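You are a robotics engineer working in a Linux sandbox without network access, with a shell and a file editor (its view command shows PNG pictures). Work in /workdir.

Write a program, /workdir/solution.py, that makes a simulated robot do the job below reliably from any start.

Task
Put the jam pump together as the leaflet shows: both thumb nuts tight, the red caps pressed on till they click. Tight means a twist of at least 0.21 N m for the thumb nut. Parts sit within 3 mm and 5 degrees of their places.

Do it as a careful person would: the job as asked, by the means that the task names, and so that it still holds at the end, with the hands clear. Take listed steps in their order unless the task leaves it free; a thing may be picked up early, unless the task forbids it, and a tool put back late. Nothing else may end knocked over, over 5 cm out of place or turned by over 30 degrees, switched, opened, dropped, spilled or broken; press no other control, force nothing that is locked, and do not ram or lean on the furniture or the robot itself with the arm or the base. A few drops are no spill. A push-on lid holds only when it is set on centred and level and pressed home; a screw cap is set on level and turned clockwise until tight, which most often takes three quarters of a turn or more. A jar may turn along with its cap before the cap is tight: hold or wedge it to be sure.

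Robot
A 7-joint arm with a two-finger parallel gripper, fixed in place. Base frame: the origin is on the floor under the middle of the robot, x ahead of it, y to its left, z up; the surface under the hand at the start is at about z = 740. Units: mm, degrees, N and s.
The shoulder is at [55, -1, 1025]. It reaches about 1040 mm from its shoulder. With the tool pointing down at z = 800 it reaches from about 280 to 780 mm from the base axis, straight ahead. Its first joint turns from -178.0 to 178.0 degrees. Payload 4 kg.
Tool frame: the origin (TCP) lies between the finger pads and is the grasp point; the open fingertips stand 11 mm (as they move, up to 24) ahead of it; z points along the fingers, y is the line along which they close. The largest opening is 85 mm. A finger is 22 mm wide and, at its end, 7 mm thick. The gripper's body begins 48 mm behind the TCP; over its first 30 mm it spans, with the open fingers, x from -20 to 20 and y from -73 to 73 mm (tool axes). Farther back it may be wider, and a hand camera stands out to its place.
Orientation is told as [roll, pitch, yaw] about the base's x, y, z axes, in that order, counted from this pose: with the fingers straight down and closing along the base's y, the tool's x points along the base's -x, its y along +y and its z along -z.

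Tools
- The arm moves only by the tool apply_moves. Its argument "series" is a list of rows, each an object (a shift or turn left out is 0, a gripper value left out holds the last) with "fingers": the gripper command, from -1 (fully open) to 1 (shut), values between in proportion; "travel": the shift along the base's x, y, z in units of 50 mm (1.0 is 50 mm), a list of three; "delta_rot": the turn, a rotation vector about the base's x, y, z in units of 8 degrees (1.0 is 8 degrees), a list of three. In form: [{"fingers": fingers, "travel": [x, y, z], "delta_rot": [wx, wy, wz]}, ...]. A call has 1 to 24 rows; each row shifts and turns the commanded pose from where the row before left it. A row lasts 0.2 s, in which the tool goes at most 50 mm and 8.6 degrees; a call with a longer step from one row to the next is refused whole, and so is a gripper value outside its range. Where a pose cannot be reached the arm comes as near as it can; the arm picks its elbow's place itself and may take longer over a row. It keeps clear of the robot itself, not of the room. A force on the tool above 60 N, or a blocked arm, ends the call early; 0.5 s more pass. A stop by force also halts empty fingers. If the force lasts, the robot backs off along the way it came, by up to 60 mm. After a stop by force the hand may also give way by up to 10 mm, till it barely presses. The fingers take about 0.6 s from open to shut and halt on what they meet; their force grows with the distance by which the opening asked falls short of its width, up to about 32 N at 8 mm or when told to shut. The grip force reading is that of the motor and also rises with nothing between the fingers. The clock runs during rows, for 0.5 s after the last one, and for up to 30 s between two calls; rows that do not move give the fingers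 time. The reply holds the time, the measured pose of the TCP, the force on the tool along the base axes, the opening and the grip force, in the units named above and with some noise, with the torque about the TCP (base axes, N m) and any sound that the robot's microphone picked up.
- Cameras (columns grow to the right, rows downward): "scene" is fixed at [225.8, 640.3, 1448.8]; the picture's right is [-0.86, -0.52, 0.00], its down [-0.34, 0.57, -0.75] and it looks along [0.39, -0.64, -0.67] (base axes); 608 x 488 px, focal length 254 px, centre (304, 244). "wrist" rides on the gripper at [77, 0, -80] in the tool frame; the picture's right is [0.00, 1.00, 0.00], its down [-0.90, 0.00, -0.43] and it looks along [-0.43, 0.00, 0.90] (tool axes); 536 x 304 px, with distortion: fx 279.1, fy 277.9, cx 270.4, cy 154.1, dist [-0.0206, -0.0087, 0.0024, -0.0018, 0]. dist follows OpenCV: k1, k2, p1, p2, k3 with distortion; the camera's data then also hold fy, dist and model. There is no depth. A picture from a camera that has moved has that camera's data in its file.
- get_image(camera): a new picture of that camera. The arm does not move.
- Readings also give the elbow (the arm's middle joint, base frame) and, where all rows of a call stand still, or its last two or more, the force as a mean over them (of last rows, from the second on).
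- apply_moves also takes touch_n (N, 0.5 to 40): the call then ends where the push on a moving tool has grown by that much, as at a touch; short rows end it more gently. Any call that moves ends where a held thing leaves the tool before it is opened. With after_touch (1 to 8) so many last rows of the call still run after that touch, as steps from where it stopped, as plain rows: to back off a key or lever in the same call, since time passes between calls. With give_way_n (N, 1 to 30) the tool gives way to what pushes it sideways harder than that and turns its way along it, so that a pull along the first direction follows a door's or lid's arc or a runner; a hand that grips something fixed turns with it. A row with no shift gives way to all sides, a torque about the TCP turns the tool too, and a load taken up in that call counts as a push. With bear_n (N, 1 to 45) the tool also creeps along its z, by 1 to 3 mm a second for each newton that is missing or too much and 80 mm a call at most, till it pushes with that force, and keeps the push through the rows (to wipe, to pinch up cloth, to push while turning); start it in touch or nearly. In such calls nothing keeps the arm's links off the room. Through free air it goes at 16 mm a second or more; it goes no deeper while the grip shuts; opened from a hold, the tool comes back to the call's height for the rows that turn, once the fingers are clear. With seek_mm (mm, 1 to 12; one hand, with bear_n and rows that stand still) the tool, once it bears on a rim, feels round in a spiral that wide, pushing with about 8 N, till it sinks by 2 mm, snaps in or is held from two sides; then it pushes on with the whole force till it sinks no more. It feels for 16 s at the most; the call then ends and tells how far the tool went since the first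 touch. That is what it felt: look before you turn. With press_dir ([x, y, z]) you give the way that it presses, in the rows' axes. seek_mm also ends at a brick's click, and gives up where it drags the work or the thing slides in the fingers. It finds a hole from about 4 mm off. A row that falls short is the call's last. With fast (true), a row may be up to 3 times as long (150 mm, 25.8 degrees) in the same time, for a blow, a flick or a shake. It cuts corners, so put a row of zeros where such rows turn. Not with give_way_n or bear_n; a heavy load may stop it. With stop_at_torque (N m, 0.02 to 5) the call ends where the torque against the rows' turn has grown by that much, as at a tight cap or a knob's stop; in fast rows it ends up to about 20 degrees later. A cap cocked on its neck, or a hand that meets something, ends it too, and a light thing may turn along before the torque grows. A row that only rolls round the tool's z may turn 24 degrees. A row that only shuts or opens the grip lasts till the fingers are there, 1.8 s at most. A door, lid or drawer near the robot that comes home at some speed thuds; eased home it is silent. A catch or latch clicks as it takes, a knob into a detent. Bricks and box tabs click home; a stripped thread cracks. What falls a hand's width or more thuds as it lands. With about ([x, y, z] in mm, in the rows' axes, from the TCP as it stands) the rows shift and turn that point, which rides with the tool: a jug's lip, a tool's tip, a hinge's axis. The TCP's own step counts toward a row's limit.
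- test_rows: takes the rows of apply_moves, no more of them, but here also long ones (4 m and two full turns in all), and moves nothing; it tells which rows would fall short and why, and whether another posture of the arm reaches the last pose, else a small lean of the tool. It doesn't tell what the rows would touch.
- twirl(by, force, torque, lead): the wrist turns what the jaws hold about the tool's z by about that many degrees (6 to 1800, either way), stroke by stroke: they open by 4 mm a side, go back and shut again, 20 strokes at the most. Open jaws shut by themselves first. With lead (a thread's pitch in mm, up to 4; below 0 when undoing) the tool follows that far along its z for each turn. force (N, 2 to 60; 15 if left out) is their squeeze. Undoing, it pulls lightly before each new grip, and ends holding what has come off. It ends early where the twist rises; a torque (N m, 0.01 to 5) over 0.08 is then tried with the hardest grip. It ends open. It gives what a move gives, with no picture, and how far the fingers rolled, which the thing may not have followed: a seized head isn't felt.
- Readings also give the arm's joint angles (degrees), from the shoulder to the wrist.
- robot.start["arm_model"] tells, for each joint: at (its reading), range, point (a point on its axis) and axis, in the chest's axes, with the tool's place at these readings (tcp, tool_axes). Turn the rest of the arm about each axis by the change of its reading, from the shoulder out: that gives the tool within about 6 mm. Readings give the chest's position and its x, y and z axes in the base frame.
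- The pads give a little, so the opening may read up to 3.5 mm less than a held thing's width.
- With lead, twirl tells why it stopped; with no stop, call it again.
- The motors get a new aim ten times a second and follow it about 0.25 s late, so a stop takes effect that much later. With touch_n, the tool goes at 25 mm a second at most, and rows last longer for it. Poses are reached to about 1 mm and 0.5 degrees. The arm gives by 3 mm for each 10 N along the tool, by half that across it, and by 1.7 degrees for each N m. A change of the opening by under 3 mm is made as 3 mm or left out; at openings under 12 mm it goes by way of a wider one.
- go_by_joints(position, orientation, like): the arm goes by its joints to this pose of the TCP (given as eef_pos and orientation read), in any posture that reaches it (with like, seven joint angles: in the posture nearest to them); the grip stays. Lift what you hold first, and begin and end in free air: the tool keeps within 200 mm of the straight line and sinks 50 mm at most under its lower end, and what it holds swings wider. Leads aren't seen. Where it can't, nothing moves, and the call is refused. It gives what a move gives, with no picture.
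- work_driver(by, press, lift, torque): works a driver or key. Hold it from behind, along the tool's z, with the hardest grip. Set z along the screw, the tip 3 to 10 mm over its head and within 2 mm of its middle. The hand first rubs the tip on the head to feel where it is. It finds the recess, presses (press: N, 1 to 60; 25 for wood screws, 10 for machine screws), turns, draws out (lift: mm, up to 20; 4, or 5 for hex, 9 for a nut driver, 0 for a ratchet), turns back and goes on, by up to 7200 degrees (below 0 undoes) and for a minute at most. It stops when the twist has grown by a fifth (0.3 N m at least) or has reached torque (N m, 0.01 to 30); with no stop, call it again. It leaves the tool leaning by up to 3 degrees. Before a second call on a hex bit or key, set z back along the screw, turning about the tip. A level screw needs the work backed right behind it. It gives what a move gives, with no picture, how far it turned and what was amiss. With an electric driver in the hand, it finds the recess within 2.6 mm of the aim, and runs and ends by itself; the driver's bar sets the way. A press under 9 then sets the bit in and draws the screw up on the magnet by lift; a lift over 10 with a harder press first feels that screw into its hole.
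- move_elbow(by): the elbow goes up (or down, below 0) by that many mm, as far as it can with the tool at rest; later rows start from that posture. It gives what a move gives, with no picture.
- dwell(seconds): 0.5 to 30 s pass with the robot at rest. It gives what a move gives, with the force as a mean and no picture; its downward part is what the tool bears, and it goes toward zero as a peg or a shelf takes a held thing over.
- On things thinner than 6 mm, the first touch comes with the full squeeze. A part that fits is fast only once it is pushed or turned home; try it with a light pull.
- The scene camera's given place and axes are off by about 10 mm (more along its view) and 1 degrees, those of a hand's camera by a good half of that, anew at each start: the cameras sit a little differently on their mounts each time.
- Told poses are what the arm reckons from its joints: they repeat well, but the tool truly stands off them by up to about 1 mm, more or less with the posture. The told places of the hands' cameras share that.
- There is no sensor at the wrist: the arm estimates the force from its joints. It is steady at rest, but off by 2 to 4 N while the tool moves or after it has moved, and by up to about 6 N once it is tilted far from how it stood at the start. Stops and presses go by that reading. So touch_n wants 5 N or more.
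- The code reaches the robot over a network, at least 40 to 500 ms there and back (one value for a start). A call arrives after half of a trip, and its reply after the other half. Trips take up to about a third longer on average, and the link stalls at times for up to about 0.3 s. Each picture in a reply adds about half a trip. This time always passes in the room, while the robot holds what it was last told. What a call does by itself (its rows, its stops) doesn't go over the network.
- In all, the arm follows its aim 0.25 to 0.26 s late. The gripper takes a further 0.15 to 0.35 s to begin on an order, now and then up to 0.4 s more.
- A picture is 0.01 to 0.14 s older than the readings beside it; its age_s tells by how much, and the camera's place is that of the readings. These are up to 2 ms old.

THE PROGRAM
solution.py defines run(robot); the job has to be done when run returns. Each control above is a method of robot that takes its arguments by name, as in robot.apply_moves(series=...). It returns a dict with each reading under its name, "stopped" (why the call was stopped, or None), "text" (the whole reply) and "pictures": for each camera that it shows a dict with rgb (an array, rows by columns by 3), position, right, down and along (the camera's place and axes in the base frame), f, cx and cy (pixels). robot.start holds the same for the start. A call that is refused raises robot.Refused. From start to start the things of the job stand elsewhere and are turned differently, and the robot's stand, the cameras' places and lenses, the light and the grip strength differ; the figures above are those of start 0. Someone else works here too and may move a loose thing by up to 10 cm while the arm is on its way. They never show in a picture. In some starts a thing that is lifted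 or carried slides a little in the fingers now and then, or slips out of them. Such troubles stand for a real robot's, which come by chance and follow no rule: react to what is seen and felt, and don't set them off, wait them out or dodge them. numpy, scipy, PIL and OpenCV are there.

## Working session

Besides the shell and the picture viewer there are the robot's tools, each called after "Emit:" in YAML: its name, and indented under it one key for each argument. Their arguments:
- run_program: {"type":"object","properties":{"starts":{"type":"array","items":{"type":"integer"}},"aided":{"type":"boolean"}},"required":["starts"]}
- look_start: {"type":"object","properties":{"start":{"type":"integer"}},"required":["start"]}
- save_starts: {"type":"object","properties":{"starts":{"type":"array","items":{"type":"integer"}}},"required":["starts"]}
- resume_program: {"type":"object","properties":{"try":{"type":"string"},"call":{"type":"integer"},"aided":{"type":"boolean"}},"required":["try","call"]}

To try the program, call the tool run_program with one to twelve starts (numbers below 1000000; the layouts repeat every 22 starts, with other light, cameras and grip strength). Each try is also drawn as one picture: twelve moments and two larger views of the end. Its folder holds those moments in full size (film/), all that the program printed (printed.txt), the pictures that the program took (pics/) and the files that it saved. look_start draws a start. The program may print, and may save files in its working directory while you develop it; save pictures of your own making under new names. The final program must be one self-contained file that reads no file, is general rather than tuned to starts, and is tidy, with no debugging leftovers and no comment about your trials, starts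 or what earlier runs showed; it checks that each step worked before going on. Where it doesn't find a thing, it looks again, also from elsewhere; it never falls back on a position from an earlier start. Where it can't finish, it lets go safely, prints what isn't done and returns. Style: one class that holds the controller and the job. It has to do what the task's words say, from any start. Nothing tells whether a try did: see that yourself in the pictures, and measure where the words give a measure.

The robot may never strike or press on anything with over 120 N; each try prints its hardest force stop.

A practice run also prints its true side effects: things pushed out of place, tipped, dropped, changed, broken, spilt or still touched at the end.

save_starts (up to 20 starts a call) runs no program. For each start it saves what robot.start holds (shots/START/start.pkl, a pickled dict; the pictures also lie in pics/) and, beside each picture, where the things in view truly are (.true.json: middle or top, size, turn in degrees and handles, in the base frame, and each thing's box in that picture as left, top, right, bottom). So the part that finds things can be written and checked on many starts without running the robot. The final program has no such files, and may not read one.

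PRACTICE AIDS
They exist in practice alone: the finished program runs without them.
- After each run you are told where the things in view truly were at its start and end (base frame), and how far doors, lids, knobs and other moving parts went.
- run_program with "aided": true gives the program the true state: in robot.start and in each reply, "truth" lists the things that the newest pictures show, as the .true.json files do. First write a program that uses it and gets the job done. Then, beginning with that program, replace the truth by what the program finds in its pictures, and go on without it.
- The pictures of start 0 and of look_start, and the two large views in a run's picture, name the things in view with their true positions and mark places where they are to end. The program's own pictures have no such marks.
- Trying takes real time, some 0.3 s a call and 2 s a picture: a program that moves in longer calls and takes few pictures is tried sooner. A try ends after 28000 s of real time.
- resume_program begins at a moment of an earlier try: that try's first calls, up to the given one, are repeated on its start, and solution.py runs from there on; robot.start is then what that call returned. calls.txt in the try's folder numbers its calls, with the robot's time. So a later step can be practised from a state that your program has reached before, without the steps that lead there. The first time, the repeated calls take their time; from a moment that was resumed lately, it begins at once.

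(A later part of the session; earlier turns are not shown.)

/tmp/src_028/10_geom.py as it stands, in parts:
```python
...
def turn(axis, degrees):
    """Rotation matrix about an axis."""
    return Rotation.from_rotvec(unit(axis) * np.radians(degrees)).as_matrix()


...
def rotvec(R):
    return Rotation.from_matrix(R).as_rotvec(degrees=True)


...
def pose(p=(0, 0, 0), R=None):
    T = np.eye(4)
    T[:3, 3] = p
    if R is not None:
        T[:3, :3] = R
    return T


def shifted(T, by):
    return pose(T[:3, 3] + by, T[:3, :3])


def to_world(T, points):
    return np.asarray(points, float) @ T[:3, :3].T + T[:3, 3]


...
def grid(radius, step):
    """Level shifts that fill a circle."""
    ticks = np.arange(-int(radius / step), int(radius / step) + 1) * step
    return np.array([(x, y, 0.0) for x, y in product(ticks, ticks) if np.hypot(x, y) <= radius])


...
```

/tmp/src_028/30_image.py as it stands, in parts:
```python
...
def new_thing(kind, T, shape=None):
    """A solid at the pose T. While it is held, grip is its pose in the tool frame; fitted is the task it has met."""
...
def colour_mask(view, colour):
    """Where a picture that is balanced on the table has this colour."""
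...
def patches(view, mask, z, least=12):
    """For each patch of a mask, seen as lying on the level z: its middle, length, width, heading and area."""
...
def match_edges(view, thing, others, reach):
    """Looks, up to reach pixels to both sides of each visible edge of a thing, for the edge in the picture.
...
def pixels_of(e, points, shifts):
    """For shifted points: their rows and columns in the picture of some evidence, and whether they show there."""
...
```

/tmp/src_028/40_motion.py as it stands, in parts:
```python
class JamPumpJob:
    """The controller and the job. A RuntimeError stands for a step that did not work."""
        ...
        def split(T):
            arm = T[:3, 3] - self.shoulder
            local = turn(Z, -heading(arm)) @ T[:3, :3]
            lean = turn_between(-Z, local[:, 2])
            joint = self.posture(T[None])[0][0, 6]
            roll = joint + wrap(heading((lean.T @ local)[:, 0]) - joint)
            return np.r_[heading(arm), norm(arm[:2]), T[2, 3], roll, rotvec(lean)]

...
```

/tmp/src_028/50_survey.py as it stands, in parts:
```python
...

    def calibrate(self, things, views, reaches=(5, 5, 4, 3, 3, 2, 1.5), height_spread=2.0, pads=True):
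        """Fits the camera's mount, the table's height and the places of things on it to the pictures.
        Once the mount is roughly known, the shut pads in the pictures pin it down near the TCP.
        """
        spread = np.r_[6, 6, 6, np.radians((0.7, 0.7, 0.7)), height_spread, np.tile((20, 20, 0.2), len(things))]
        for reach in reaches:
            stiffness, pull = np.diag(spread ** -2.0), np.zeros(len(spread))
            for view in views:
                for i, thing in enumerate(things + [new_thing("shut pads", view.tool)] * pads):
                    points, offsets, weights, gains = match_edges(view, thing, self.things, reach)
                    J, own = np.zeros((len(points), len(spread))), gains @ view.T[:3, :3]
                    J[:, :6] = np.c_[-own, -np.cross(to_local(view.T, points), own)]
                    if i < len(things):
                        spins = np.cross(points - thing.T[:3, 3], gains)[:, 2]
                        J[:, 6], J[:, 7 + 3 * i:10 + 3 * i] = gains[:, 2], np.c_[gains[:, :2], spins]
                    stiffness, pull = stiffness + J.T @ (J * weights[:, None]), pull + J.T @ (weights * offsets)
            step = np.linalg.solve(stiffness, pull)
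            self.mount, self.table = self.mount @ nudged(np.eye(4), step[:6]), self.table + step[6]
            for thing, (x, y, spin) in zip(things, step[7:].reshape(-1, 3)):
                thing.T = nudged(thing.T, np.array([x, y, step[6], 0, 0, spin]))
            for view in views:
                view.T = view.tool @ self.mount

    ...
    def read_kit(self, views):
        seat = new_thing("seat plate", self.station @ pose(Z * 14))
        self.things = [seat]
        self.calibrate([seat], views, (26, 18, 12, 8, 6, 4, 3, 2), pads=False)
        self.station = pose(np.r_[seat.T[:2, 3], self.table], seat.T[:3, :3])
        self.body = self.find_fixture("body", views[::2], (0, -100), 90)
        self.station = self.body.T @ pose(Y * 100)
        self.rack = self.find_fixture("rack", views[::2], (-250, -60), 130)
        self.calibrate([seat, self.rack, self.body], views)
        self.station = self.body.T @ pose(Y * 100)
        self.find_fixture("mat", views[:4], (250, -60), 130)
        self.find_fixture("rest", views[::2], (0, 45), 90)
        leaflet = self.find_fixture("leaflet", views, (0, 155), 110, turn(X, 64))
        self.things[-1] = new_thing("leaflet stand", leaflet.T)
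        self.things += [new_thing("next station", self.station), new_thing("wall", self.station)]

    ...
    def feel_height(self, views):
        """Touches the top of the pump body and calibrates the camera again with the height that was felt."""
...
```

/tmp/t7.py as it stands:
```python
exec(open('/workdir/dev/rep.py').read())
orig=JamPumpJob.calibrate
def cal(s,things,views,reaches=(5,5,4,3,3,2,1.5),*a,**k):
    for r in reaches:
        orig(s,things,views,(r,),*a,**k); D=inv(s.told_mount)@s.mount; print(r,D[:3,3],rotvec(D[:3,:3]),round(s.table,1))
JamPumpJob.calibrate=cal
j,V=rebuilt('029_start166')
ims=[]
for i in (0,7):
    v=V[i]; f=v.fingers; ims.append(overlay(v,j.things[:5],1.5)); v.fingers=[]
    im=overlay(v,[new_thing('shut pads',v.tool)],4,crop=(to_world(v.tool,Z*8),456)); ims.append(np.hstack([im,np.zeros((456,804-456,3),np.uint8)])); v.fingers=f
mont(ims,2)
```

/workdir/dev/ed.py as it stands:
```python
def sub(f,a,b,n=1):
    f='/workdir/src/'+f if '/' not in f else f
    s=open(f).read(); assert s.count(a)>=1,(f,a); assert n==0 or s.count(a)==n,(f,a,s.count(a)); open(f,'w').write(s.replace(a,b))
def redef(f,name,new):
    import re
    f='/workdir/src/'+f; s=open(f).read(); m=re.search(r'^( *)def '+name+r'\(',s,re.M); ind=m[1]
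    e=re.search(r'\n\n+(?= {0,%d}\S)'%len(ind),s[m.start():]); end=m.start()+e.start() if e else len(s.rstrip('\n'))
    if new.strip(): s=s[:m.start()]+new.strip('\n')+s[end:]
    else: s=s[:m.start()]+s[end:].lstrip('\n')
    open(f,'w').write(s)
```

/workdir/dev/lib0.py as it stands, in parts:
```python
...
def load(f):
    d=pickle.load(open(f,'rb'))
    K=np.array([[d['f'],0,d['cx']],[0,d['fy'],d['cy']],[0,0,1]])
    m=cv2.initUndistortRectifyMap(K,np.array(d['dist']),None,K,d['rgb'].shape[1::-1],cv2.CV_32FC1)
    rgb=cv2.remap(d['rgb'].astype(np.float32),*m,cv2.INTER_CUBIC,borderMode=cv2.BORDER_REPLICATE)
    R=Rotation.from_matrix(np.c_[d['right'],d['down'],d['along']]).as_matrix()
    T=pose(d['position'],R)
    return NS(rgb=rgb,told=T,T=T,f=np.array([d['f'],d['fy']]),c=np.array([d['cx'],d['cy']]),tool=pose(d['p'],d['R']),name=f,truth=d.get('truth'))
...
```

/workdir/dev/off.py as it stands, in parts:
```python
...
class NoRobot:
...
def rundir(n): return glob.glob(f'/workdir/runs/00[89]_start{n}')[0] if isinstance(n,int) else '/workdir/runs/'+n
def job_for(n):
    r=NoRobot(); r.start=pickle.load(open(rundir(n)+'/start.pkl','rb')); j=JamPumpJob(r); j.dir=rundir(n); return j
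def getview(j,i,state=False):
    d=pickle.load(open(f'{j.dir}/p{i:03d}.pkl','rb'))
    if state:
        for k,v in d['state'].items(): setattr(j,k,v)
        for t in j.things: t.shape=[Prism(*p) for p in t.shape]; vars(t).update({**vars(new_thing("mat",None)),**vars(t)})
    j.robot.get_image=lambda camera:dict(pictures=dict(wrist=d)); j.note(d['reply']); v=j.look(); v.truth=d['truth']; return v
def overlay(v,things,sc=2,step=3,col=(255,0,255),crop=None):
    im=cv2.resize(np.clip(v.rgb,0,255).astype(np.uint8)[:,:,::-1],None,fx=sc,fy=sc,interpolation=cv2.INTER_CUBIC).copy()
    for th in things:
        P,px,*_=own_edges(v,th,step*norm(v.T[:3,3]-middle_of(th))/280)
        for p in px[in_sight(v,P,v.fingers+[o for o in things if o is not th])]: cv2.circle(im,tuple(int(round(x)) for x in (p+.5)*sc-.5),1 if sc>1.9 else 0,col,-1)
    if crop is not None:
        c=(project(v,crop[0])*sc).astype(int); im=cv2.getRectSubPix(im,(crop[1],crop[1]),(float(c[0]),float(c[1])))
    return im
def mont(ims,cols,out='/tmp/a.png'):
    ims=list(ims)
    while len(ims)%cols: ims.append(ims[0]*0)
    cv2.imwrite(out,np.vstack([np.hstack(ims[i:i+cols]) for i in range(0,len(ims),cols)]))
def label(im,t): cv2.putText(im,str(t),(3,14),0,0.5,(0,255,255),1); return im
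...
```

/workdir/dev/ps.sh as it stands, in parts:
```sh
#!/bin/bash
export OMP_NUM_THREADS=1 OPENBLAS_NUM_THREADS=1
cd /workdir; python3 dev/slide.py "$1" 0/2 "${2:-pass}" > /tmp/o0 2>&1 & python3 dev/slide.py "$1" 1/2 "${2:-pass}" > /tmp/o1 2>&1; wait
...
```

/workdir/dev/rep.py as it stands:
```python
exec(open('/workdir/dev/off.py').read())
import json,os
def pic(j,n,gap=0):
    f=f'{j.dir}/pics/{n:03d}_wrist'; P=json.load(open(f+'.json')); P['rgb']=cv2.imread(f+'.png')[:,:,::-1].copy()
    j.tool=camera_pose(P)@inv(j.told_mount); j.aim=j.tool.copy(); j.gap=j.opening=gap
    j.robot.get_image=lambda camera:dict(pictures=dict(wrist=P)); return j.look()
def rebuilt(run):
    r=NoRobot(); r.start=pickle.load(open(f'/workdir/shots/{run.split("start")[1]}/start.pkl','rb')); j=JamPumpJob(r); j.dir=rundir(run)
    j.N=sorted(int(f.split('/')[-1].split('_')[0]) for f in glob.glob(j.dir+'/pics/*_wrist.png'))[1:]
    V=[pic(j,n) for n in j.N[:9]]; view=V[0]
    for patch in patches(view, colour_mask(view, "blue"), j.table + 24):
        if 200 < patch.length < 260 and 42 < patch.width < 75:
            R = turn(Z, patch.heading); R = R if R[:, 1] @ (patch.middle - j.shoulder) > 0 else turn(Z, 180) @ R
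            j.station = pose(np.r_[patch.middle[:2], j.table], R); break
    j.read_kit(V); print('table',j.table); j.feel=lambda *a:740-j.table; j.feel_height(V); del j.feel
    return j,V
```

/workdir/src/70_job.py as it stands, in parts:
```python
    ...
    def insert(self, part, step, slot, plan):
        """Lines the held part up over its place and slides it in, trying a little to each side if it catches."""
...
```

View /tmp/a.png

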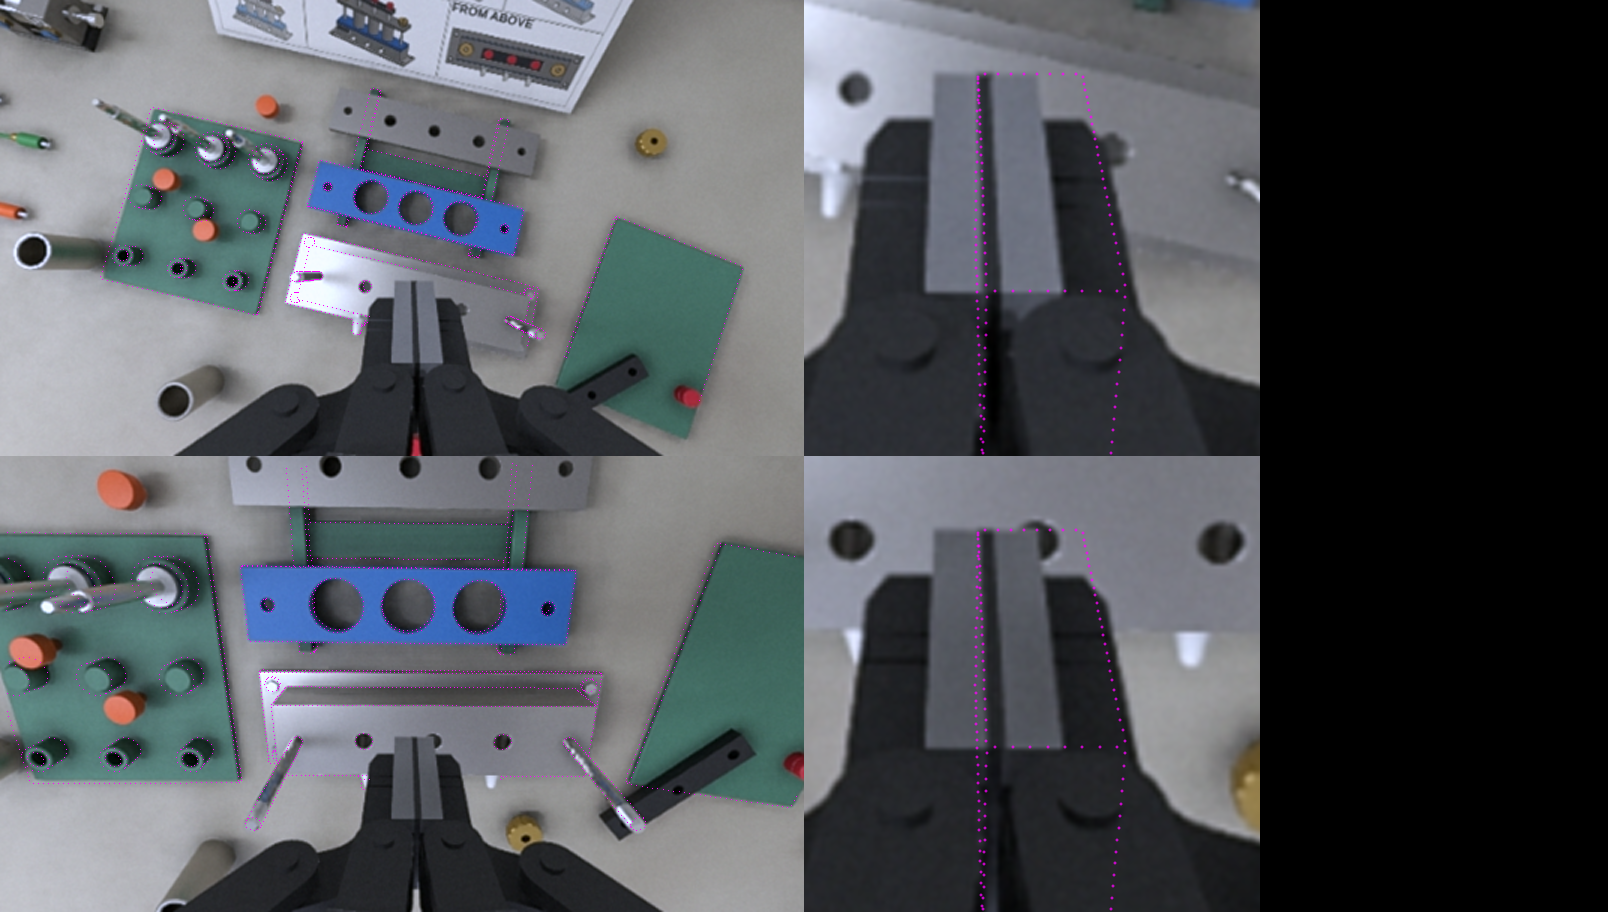

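```bash
cd /workdir; cat dev/ed.py; cat > /tmp/e.py <<'EOF'
import sys; sys.path.insert(0,'/workdir/dev')
from ed import *
sub('50_survey.py','''    def calibrate(self, things, views, reaches=(5, 5, 4, 3, 3, 2, 1.5), height_spread=2.0, pads=True):
        """Fits the camera's mount, the table's height and the places of things on it to the pictures.
        Once the mount is roughly known, the shut pads in the pictures pin it down near the TCP.
        """
''','''    def find_pads(self, views):
        """Shifts the camera's mount until the shut pads show where they should: light between the dark fingers."""
        steady = np.median([view.rgb.sum(2) for view in views], 0)
        camera = SimpleNamespace(view=views[0], depth=steady)
        shifts = grid(14, 0.5) @ views[0].T[:3, :3].T
        pads, fingers = (steady[pixels_of(camera, to_world(views[0].tool, list(points)), shifts)[0]]
                         for points in (product([11], (-4, -2.5, 2.5, 4), (-9, 0, 15)),
                                        [*product([11], (-7.5, 7.5), (-9, -4, 0)), (11, -3, -17), (11, 3, -17)]))
        contrast = np.percentile(pads, 15, 1) / (np.percentile(fingers, 80, 1) + 10) + pads.mean(1) / fingers.mean(1) / 9
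        self.mount = shifted(self.mount, -shifts[contrast.argmax()] @ views[0].tool[:3, :3])
        for view in views:
            view.T = view.tool @ self.mount

    def calibrate(self, things, views, reaches=(5, 5, 4, 3, 3, 2, 1.5), height_spread=2.0):
        """Fits the camera's mount, the table's height and the places of things on it to the pictures.
        The shut pads in the pictures pin the mount down near the TCP.
        """
''')
sub('50_survey.py','''                for i, thing in enumerate(things + [new_thing("shut pads", view.tool)] * pads):
                    points, offsets, weights, gains = match_edges(view, thing, self.things, reach)
''','''                for i, thing in enumerate([*things, new_thing("shut pads", view.tool)]):
                    within = reach if i < len(things) else min(reach, 5)
                    points, offsets, weights, gains = match_edges(view, thing, self.things, within)
''')
sub('50_survey.py','''        self.calibrate([seat], views, (26, 18, 12, 8, 6, 4, 3, 2), pads=False)
''','''        self.find_pads(views)
        self.calibrate([seat], views, (26, 18, 12, 8, 6, 4, 3, 2))
''')
EOF
python3 /tmp/e.py; grep -n "def grid" -A8 src/10_geom.py
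cat > /tmp/t8.py <<'EOF'
exec(open('/workdir/dev/rep.py').read())
runs=sorted(os.path.basename(r) for r in glob.glob('/workdir/runs/02[235689]_start*'))
ims=[]
for r in runs:
    if r[:3] in('028','029'):
        n=r.split('start')[1]
        if not os.path.exists(f'/workdir/shots/{n}'): continue
        rb=NoRobot(); rb.start=pickle.load(open(f'/workdir/shots/{n}/start.pkl','rb')); j=JamPumpJob(rb); j.dir=rundir(r)
        j.N=sorted(int(f.split('/')[-1].split('_')[0]) for f in glob.glob(j.dir+'/pics/*_wrist.png'))[1:]
        V=[pic(j,n) for n in j.N[:9]]
    else:
        j=job_for(r); V=[getview(j,i) for i in range(9)]
    j.find_pads(V); D=inv(j.told_mount)@j.mount
    v=V[1]; v.fingers=[]
    ims.append(label(overlay(v,[new_thing('shut pads',v.tool)],2,crop=(to_world(v.tool,(11,0,4)),170)),r[9:]+' %.0f %.0f'%tuple(D[:2,3])))
mont(ims,9)
EOF
time python3 /tmp/t8.py
```

```text
def sub(f,a,b,n=1):
    f='/workdir/src/'+f if '/' not in f else f
    s=open(f).read(); assert s.count(a)>=1,(f,a); assert n==0 or s.count(a)==n,(f,a,s.count(a)); open(f,'w').write(s.replace(a,b))
def redef(f,name,new):
    import re
    f='/workdir/src/'+f; s=open(f).read(); m=re.search(r'^( *)def '+name+r'\(',s,re.M); ind=m[1]
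    e=re.search(r'\n\n+(?= {0,%d}\S)'%len(ind),s[m.start():]); end=m.start()+e.start() if e else len(s.rstrip('\n'))
    if new.strip(): s=s[:m.start()]+new.strip('\n')+s[end:]
    else: s=s[:m.start()]+s[end:].lstrip('\n')
    open(f,'w').write(s)
75:def grid(radius, step):
76-    """Level shifts that fill a circle."""
77-    ticks = np.arange(-int(radius / step), int(radius / step) + 1) * step
78-    return np.array([(x, y, 0.0) for x, y in product(ticks, ticks) if np.hypot(x, y) <= radius])
79-
80-
81-def bounding_radius(shape):
82-    return max(np.hypot(np.hypot(abs(p.x) + p.hx, abs(p.y) + (p.hy or 0)), max(-p.z0, p.z1)) for p in shape)
83-
real	0m5.961s
user	0m6.696s
sys	0m0.327s
```

View /tmp/a.png

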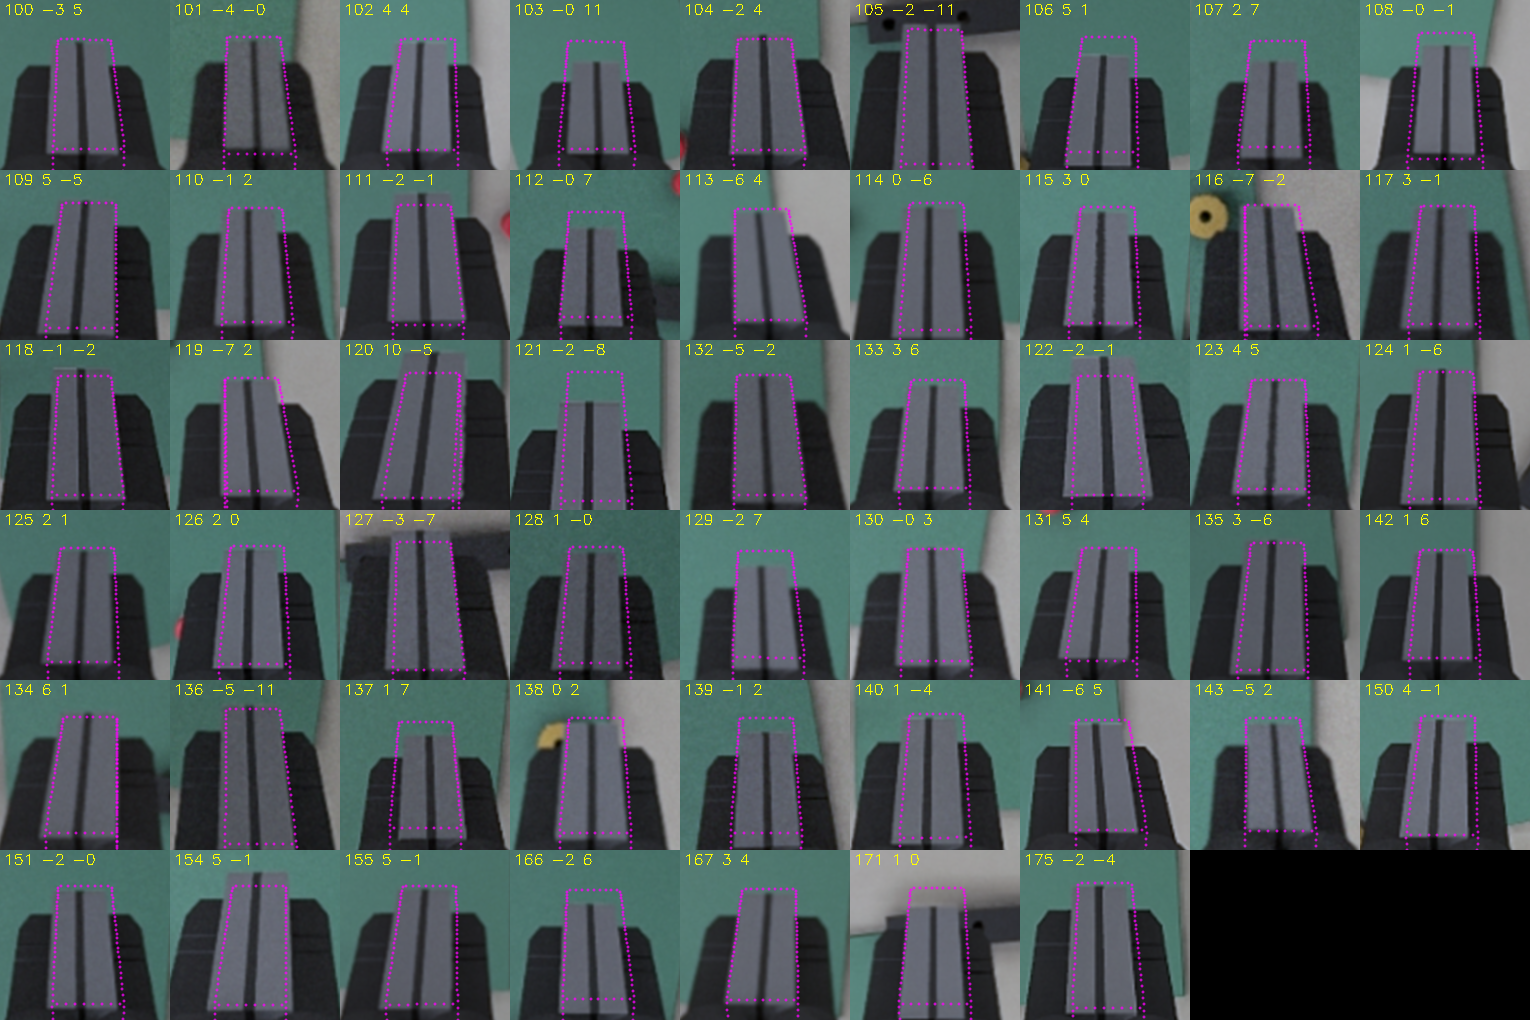

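```bash
cd /workdir; cat > /tmp/e.py <<'EOF'
import sys; sys.path.insert(0,'/workdir/dev')
from ed import *
redef('50_survey.py','find_pads','''
    def find_pads(self, views):
        """Shifts the camera's mount until the shut pads show where they should: light between the dark fingers."""
        first, steady = views[0], np.log(np.median([view.rgb.sum(2) for view in views], 0) + 20)
        points = np.array(list(product([11], np.arange(-8.05, 8.1, 0.7), (-16, -15, -14, -12.5, -11.5, -10, -4, 2))))
        light = (np.abs(np.abs(points[:, 1]) - 3.2) < 2.5) & (points[:, 2] > -13.2)
        shifts = np.vstack([grid(14, 0.5) + Z * depth for depth in range(-12, 13, 2)]) @ first.T[:3, :3].T
        tones = steady[pixels_of(SimpleNamespace(view=first, depth=steady), to_world(first.tool, points), shifts)[0]]
        likeness = tones @ (light - light.mean()) / (tones.std(1) + 0.05)
        self.mount = shifted(self.mount, -shifts[likeness.argmax()] @ first.tool[:3, :3])
        for view in views:
            view.T = view.tool @ self.mount
''')
EOF
python3 /tmp/e.py; sed -i "s/' %.0f %.0f'%tuple(D\[:2,3\])/' %.0f %.0f %.0f'%tuple(D[:3,3])/" /tmp/t8.py; time python3 /tmp/t8.py
```

```text
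real	0m24.865s
user	0m26.840s
sys	0m3.459s
```

View /tmp/a.png

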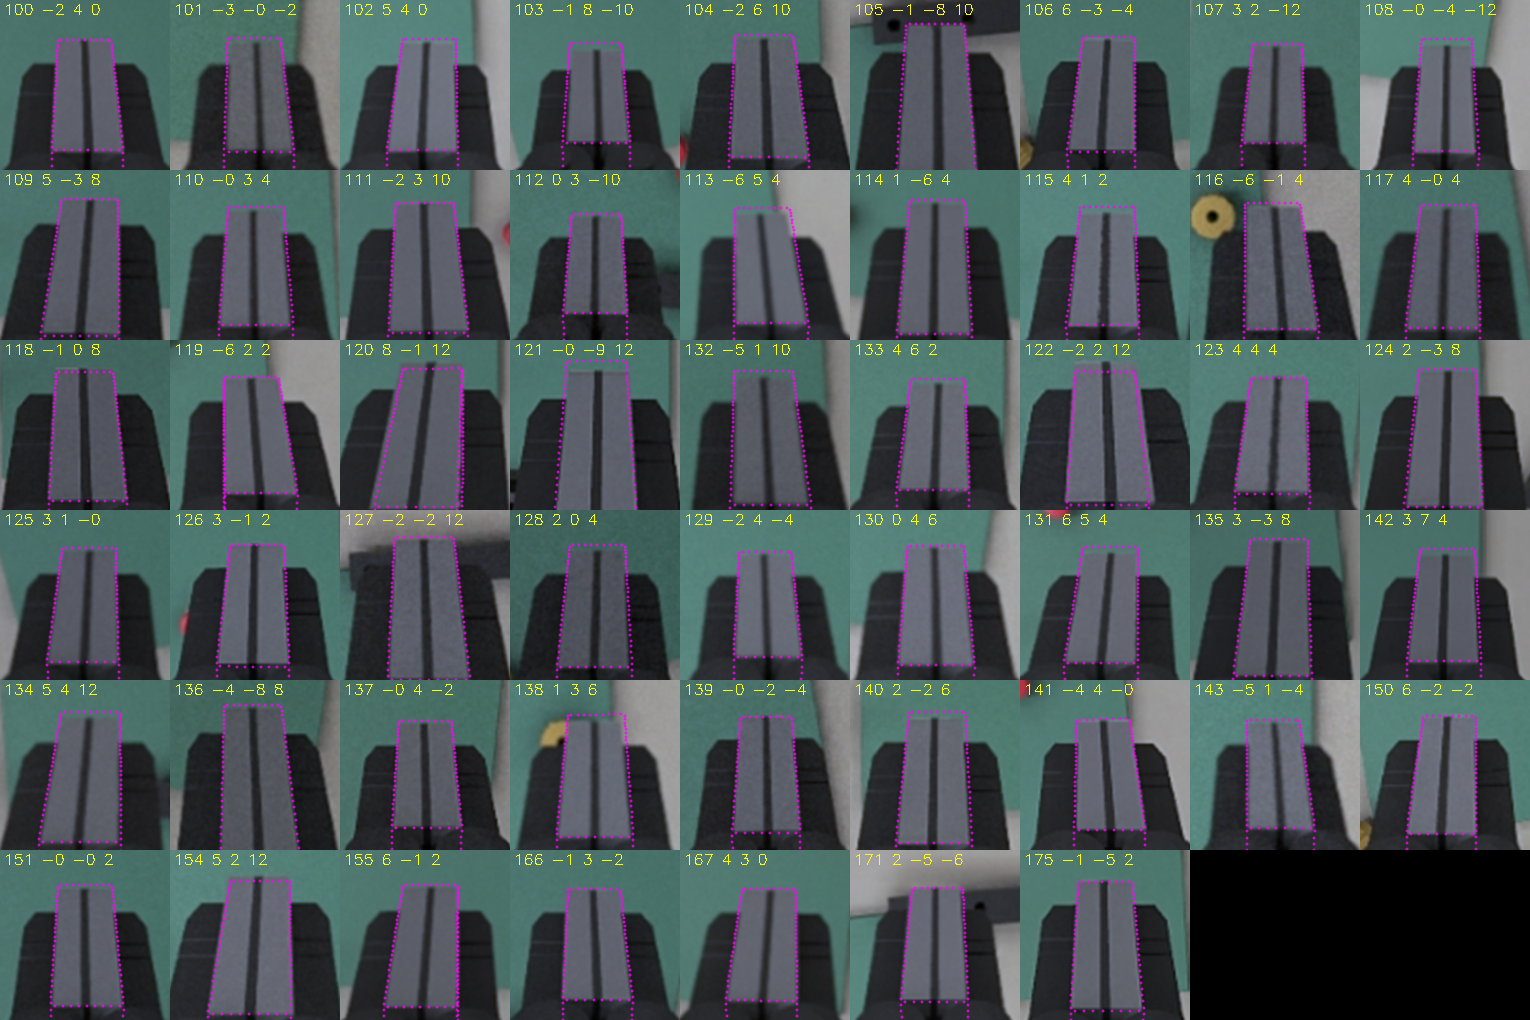

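```bash
cd /workdir; sed -i 's/for depth in range(-12, 13, 2)\])/for depth in range(-18, 19, 2)])/; s/np.vstack(\[grid(14, 0.5) + Z/np.vstack([grid(15, 0.5) + Z/' src/50_survey.py; grep -n "def find_pads" -A12 src/50_survey.py
cat > /tmp/t9.py <<'EOF'
import os; os.environ['OMP_NUM_THREADS']=os.environ['OPENBLAS_NUM_THREADS']='1'
exec(open('/workdir/dev/rep.py').read())
cv2.setNumThreads(1)
runs=sorted(os.path.basename(r) for r in glob.glob('/workdir/runs/02[2356]_start*'))[int(sys.argv[1])::2]
class Stop(Exception): pass
ff=JamPumpJob.find_fixture
def ff2(s,kind,*a):
    if kind=='mat': raise Stop
    return ff(s,kind,*a)
JamPumpJob.find_fixture=ff2
for r in runs:
    j=job_for(r); V=[getview(j,i) for i in range(9)]; view=V[0]
    for patch in patches(view, colour_mask(view, "blue"), j.table + 24):
        if 200 < patch.length < 260 and 42 < patch.width < 75:
            R = turn(Z, patch.heading); R = R if R[:, 1] @ (patch.middle - j.shoulder) > 0 else turn(Z, 180) @ R
            j.station = pose(np.r_[patch.middle[:2], j.table], R); break
    try: j.read_kit(V)
    except Stop: pass
    st=pickle.load(open(f'{j.dir}/p{14:03d}.pkl','rb'))['state']
    t0=j.table
    j.feel=lambda *a:st['table']-j.table; j.feel_height(V)
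    D=inv(st['mount'])@j.mount; b=[t for t in st['things'] if t.kind=='body'][0]
    print(r,'table',round(t0,1),round(st['table'],1),'dmount',D[:3,3],rotvec(D[:3,:3]),'dbody',(j.body.T-b.T)[:2,3],flush=True)
EOF
(python3 /tmp/t9.py 0 > /tmp/o0 2>&1 & python3 /tmp/t9.py 1 > /tmp/o1 2>&1; wait); cat /tmp/o0 /tmp/o1
```

```text
40:    def find_pads(self, views):
41-        """Shifts the camera's mount until the shut pads show where they should: light between the dark fingers."""
42-        first, steady = views[0], np.log(np.median([view.rgb.sum(2) for view in views], 0) + 20)
43-        points = np.array(list(product([11], np.arange(-8.05, 8.1, 0.7), (-16, -15, -14, -12.5, -11.5, -10, -4, 2))))
44-        light = (np.abs(np.abs(points[:, 1]) - 3.2) < 2.5) & (points[:, 2] > -13.2)
45-        shifts = np.vstack([grid(15, 0.5) + Z * depth for depth in range(-18, 19, 2)]) @ first.T[:3, :3].T
46-        tones = steady[pixels_of(SimpleNamespace(view=first, depth=steady), to_world(first.tool, points), shifts)[0]]
47-        likeness = tones @ (light - light.mean()) / (tones.std(1) + 0.05)
48-        self.mount = shifted(self.mount, -shifts[likeness.argmax()] @ first.tool[:3, :3])
49-        for view in views:
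50-            view.T = view.tool @ self.mount
51-
52-    def calibrate(self, things, views, reaches=(5, 5, 4, 3, 3, 2, 1.5), height_spread=2.0):
022_start100 table 740.2 740.6 dmount [0. 0. 0.] [ 0. -0.  0.] dbody [-0.  0.]
022_start102 table 739.1 738.9 dmount [ 0. -0.  0.] [-0. -0.  0.] dbody [0. 0.]
022_start104 table 739.4 739.5 dmount [-0. -0.  0.] [-0.  0. -0.] dbody [-0.  0.]
022_start106 table 739.6 739.8 dmount [-0.  0. -0.] [ 0.  0. -0.] dbody [-0. -0.]
022_start108 table 739.4 740.2 dmount [-0.  0.  0.] [0. 0. 0.] dbody [-0.  0.]
022_start110 table 739.7 739.8 dmount [ 0. -0. -0.] [-0.  0. -0.] dbody [-0.  0.]
023_start112 table 740.4 739.7 dmount [-0. -0. -0.] [-0.  0.  0.] dbody [-0.  0.]
023_start114 table 740.7 740.5 dmount [0. 0. 0.] [0. 0. 0.] dbody [ 0. -0.]
023_start116 table 739.5 739.9 dmount [ 0.  0. -0.] [0. 0. 0.] dbody [-0. -0.]
023_start118 table 740.1 739.8 dmount [ 0.  0. -0.] [ 0. -0. -0.] dbody [-0.  0.]
023_start120 table 739.6 739.4 dmount [0.01 0.   0.01] [-0. -0. -0.] dbody [0.01 0.02]
023_start132 table 739.9 739.9 dmount [ 0. -0. -0.] [-0. -0. -0.] dbody [-0. -0.]
025_start122 table 739.9 739.7 dmount [ 0. -0.  0.] [-0. -0. -0.] dbody [-0. -0.]
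025_start124 table 740.1 740.0 dmount [-0. -0. -0.] [0. 0. 0.] dbody [-0. -0.]
025_start126 table 739.4 739.8 dmount [-0.  0. -0.] [ 0.  0. -0.] dbody [-0. -0.]
025_start128 table 740.4 740.1 dmount [-0. -0. -0.] [ 0.  0. -0.] dbody [ 0. -0.]
025_start130 table 740.2 740.0 dmount [0. 0. 0.] [ 0. -0.  0.] dbody [-0.  0.]
025_start135 table 739.5 739.5 dmount [-0.  0.  0.] [ 0. -0. -0.] dbody [0. 0.]
026_start134 table 740.0 740.2 dmount [-0. -0.  0.] [-0.  0. -0.] dbody [-0. -0.]
026_start137 table 739.9 739.8 dmount [-0.  0.  0.] [-0. -0. -0.] dbody [-0. -0.]
026_start139 table 739.3 740.0 dmount [-0.  0.  0.] [ 0.  0. -0.] dbody [-0. -0.]
026_start141 table 740.1 740.1 dmount [0. 0. 0.] [ 0. -0. -0.] dbody [0. 0.]
026_start150 table 740.1 739.5 dmount [-0.01  0.02  0.14] [-0.  0.  0.] dbody [-0.03  0.01]
026_start154 table 740.4 740.0 dmount [ 0.02 -0.53  0.27] [-0.06  0.    0.01] dbody [ 0.03 -0.17]
022_start101 table 739.8 739.7 dmount [0. 0. 0.] [ 0. -0.  0.] dbody [0. 0.]
022_start103 table 740.0 739.5 dmount [0. 0. 0.] [ 0. -0. -0.] dbody [0. 0.]
022_start105 table 739.7 739.6 dmount [-0. -0.  0.] [ 0. -0.  0.] dbody [0. 0.]
022_start107 table 739.8 739.9 dmount [-0. -0. -0.] [0. 0. 0.] dbody [-0. -0.]
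022_start109 table 739.6 740.1 dmount [-0.  0.  0.] [0. 0. 0.] dbody [-0.  0.]
022_start111 table 739.8 739.6 dmount [ 0.01 -0.    0.01] [-0. -0. -0.] dbody [-0.02  0.02]
023_start113 table 739.9 740.4 dmount [ 0. -0.  0.] [-0. -0. -0.] dbody [-0.  0.]
023_start115 table 739.7 739.7 dmount [0. 0. 0.] [ 0. -0. -0.] dbody [ 0. -0.]
023_start117 table 739.7 739.8 dmount [-0. -0.  0.] [-0.  0.  0.] dbody [-0.  0.]
023_start119 table 740.6 740.4 dmount [-0. -0.  0.] [-0.  0.  0.] dbody [-0. -0.]
023_start121 table 741.2 740.7 dmount [-0.  0.  0.] [ 0.  0. -0.] dbody [-0.  0.]
023_start133 table 740.1 739.9 dmount [ 0.02 -1.04  0.26] [-0.13  0.    0.01] dbody [ 0.17 -0.15]
025_start123 table 739.8 739.5 dmount [-0. -0. -0.] [0. 0. 0.] dbody [ 0.   -0.01]
025_start125 table 739.9 739.7 dmount [-0. -0. -0.] [-0.  0.  0.] dbody [0. 0.]
025_start127 table 739.8 739.9 dmount [0.   0.   0.01] [-0. -0. -0.] dbody [-0.01  0.01]
025_start129 table 740.1 739.6 dmount [0. 0. 0.] [ 0. -0. -0.] dbody [0. 0.]
025_start131 table 739.8 740.0 dmount [-0.  0. -0.] [ 0.  0. -0.] dbody [0. 0.]
025_start142 table 740.2 740.3 dmount [-0.  0. -0.] [0. 0. 0.] dbody [ 0. -0.]
026_start136 table 739.8 739.9 dmount [-0.  0.  0.] [ 0.  0. -0.] dbody [ 0. -0.]
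026_start138 table 739.8 740.0 dmount [ 0. -0. -0.] [ 0. -0.  0.] dbody [-0. -0.]
026_start140 table 740.2 740.2 dmount [-0.  0.  0.] [0. 0. 0.] dbody [ 0. -0.]
026_start143 table 739.9 739.9 dmount [0. 0. 0.] [-0. -0. -0.] dbody [0. 0.]
026_start151 table 739.8 739.9 dmount [-0. -0. -0.] [-0.  0.  0.] dbody [0. 0.]
026_start155 table 739.9 740.1 dmount [ 0. -0.  0.] [-0. -0. -0.] dbody [-0.  0.]
```

```bash
cd /workdir; python3 /tmp/t7.py | tail -12; cat runs/029_start167/printed.txt; cat /tmp/w.py; grep -c . runs/029_start167/calls.txt; tail -3 runs/029_start167/calls.txt
```

```text
2 [-1.45  3.44 -2.32] [ 0.58  0.03 -0.18] 739.5
5 [-1.55  3.64 -2.08] [ 0.63  0.04 -0.2 ] 739.7
5 [-1.56  3.71 -1.94] [ 0.65  0.04 -0.21] 739.7
4 [-1.56  3.72 -1.92] [ 0.65  0.04 -0.21] 739.7
3 [-1.54  3.71 -1.9 ] [ 0.65  0.04 -0.2 ] 739.7
3 [-1.53  3.71 -1.9 ] [ 0.65  0.03 -0.2 ] 739.6
2 [-1.49  3.67 -1.9 ] [ 0.64  0.02 -0.2 ] 739.6
1.5 [-1.45  3.64 -1.9 ] [ 0.63  0.01 -0.19] 739.5
table 739.5488296697824
2 [-1.44  3.61 -2.  ] [ 0.61  0.01 -0.19] 740.0
1.5 [-1.41  3.56 -2.06] [ 0.59 -0.   -0.18] 740.0
1.5 [-1.39  3.53 -2.11] [ 0.58 -0.01 -0.18] 740.0
While trying to fit a thumb nut: the part slipped out of the fingers.
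While trying to fit a thumb nut: the part slipped out of the fingers.
Stopped: no thumb nut can be found. Not fitted: thumb nut, thumb nut, yoke bar, rod cap, rod cap, rod cap.
import sys,cv2,numpy as np,glob,re
run,a,b=sys.argv[1],float(sys.argv[2]),float(sys.argv[3]); sc=float(sys.argv[4]) if len(sys.argv)>4 else 0.75; cols=int(sys.argv[5]) if len(sys.argv)>5 else 4
d='/workdir/runs/'+run; ims=[]
F=sorted(glob.glob(d+'/pics/*_wrist.png'),key=lambda f:int(f.split('/')[-1].split('_')[0]))[1:]
L=[l.split() for l in open(d+'/calls.txt') if 'get_image' in l]; print(len(F),len(L))
for f,w in zip(F,L):
    if a<=float(w[1])<=b:
        im=cv2.imread(f); im=cv2.resize(im,None,fx=sc,fy=sc,interpolation=cv2.INTER_AREA if sc<1 else cv2.INTER_CUBIC)
        cv2.putText(im,f'{w[0]} {w[1]}s {f[-13:-10]}',(3,14),0,0.5,(0,255,255),1); ims.append(im)
while len(ims)%cols: ims.append(ims[0]*0)
cv2.imwrite('/tmp/a.png',np.vstack([np.hstack(ims[i:i+cols]) for i in range(0,len(ims),cols)]))
401
399 767.7 s apply_moves
400 768.0 s get_image
401 771.1 s apply_moves
```

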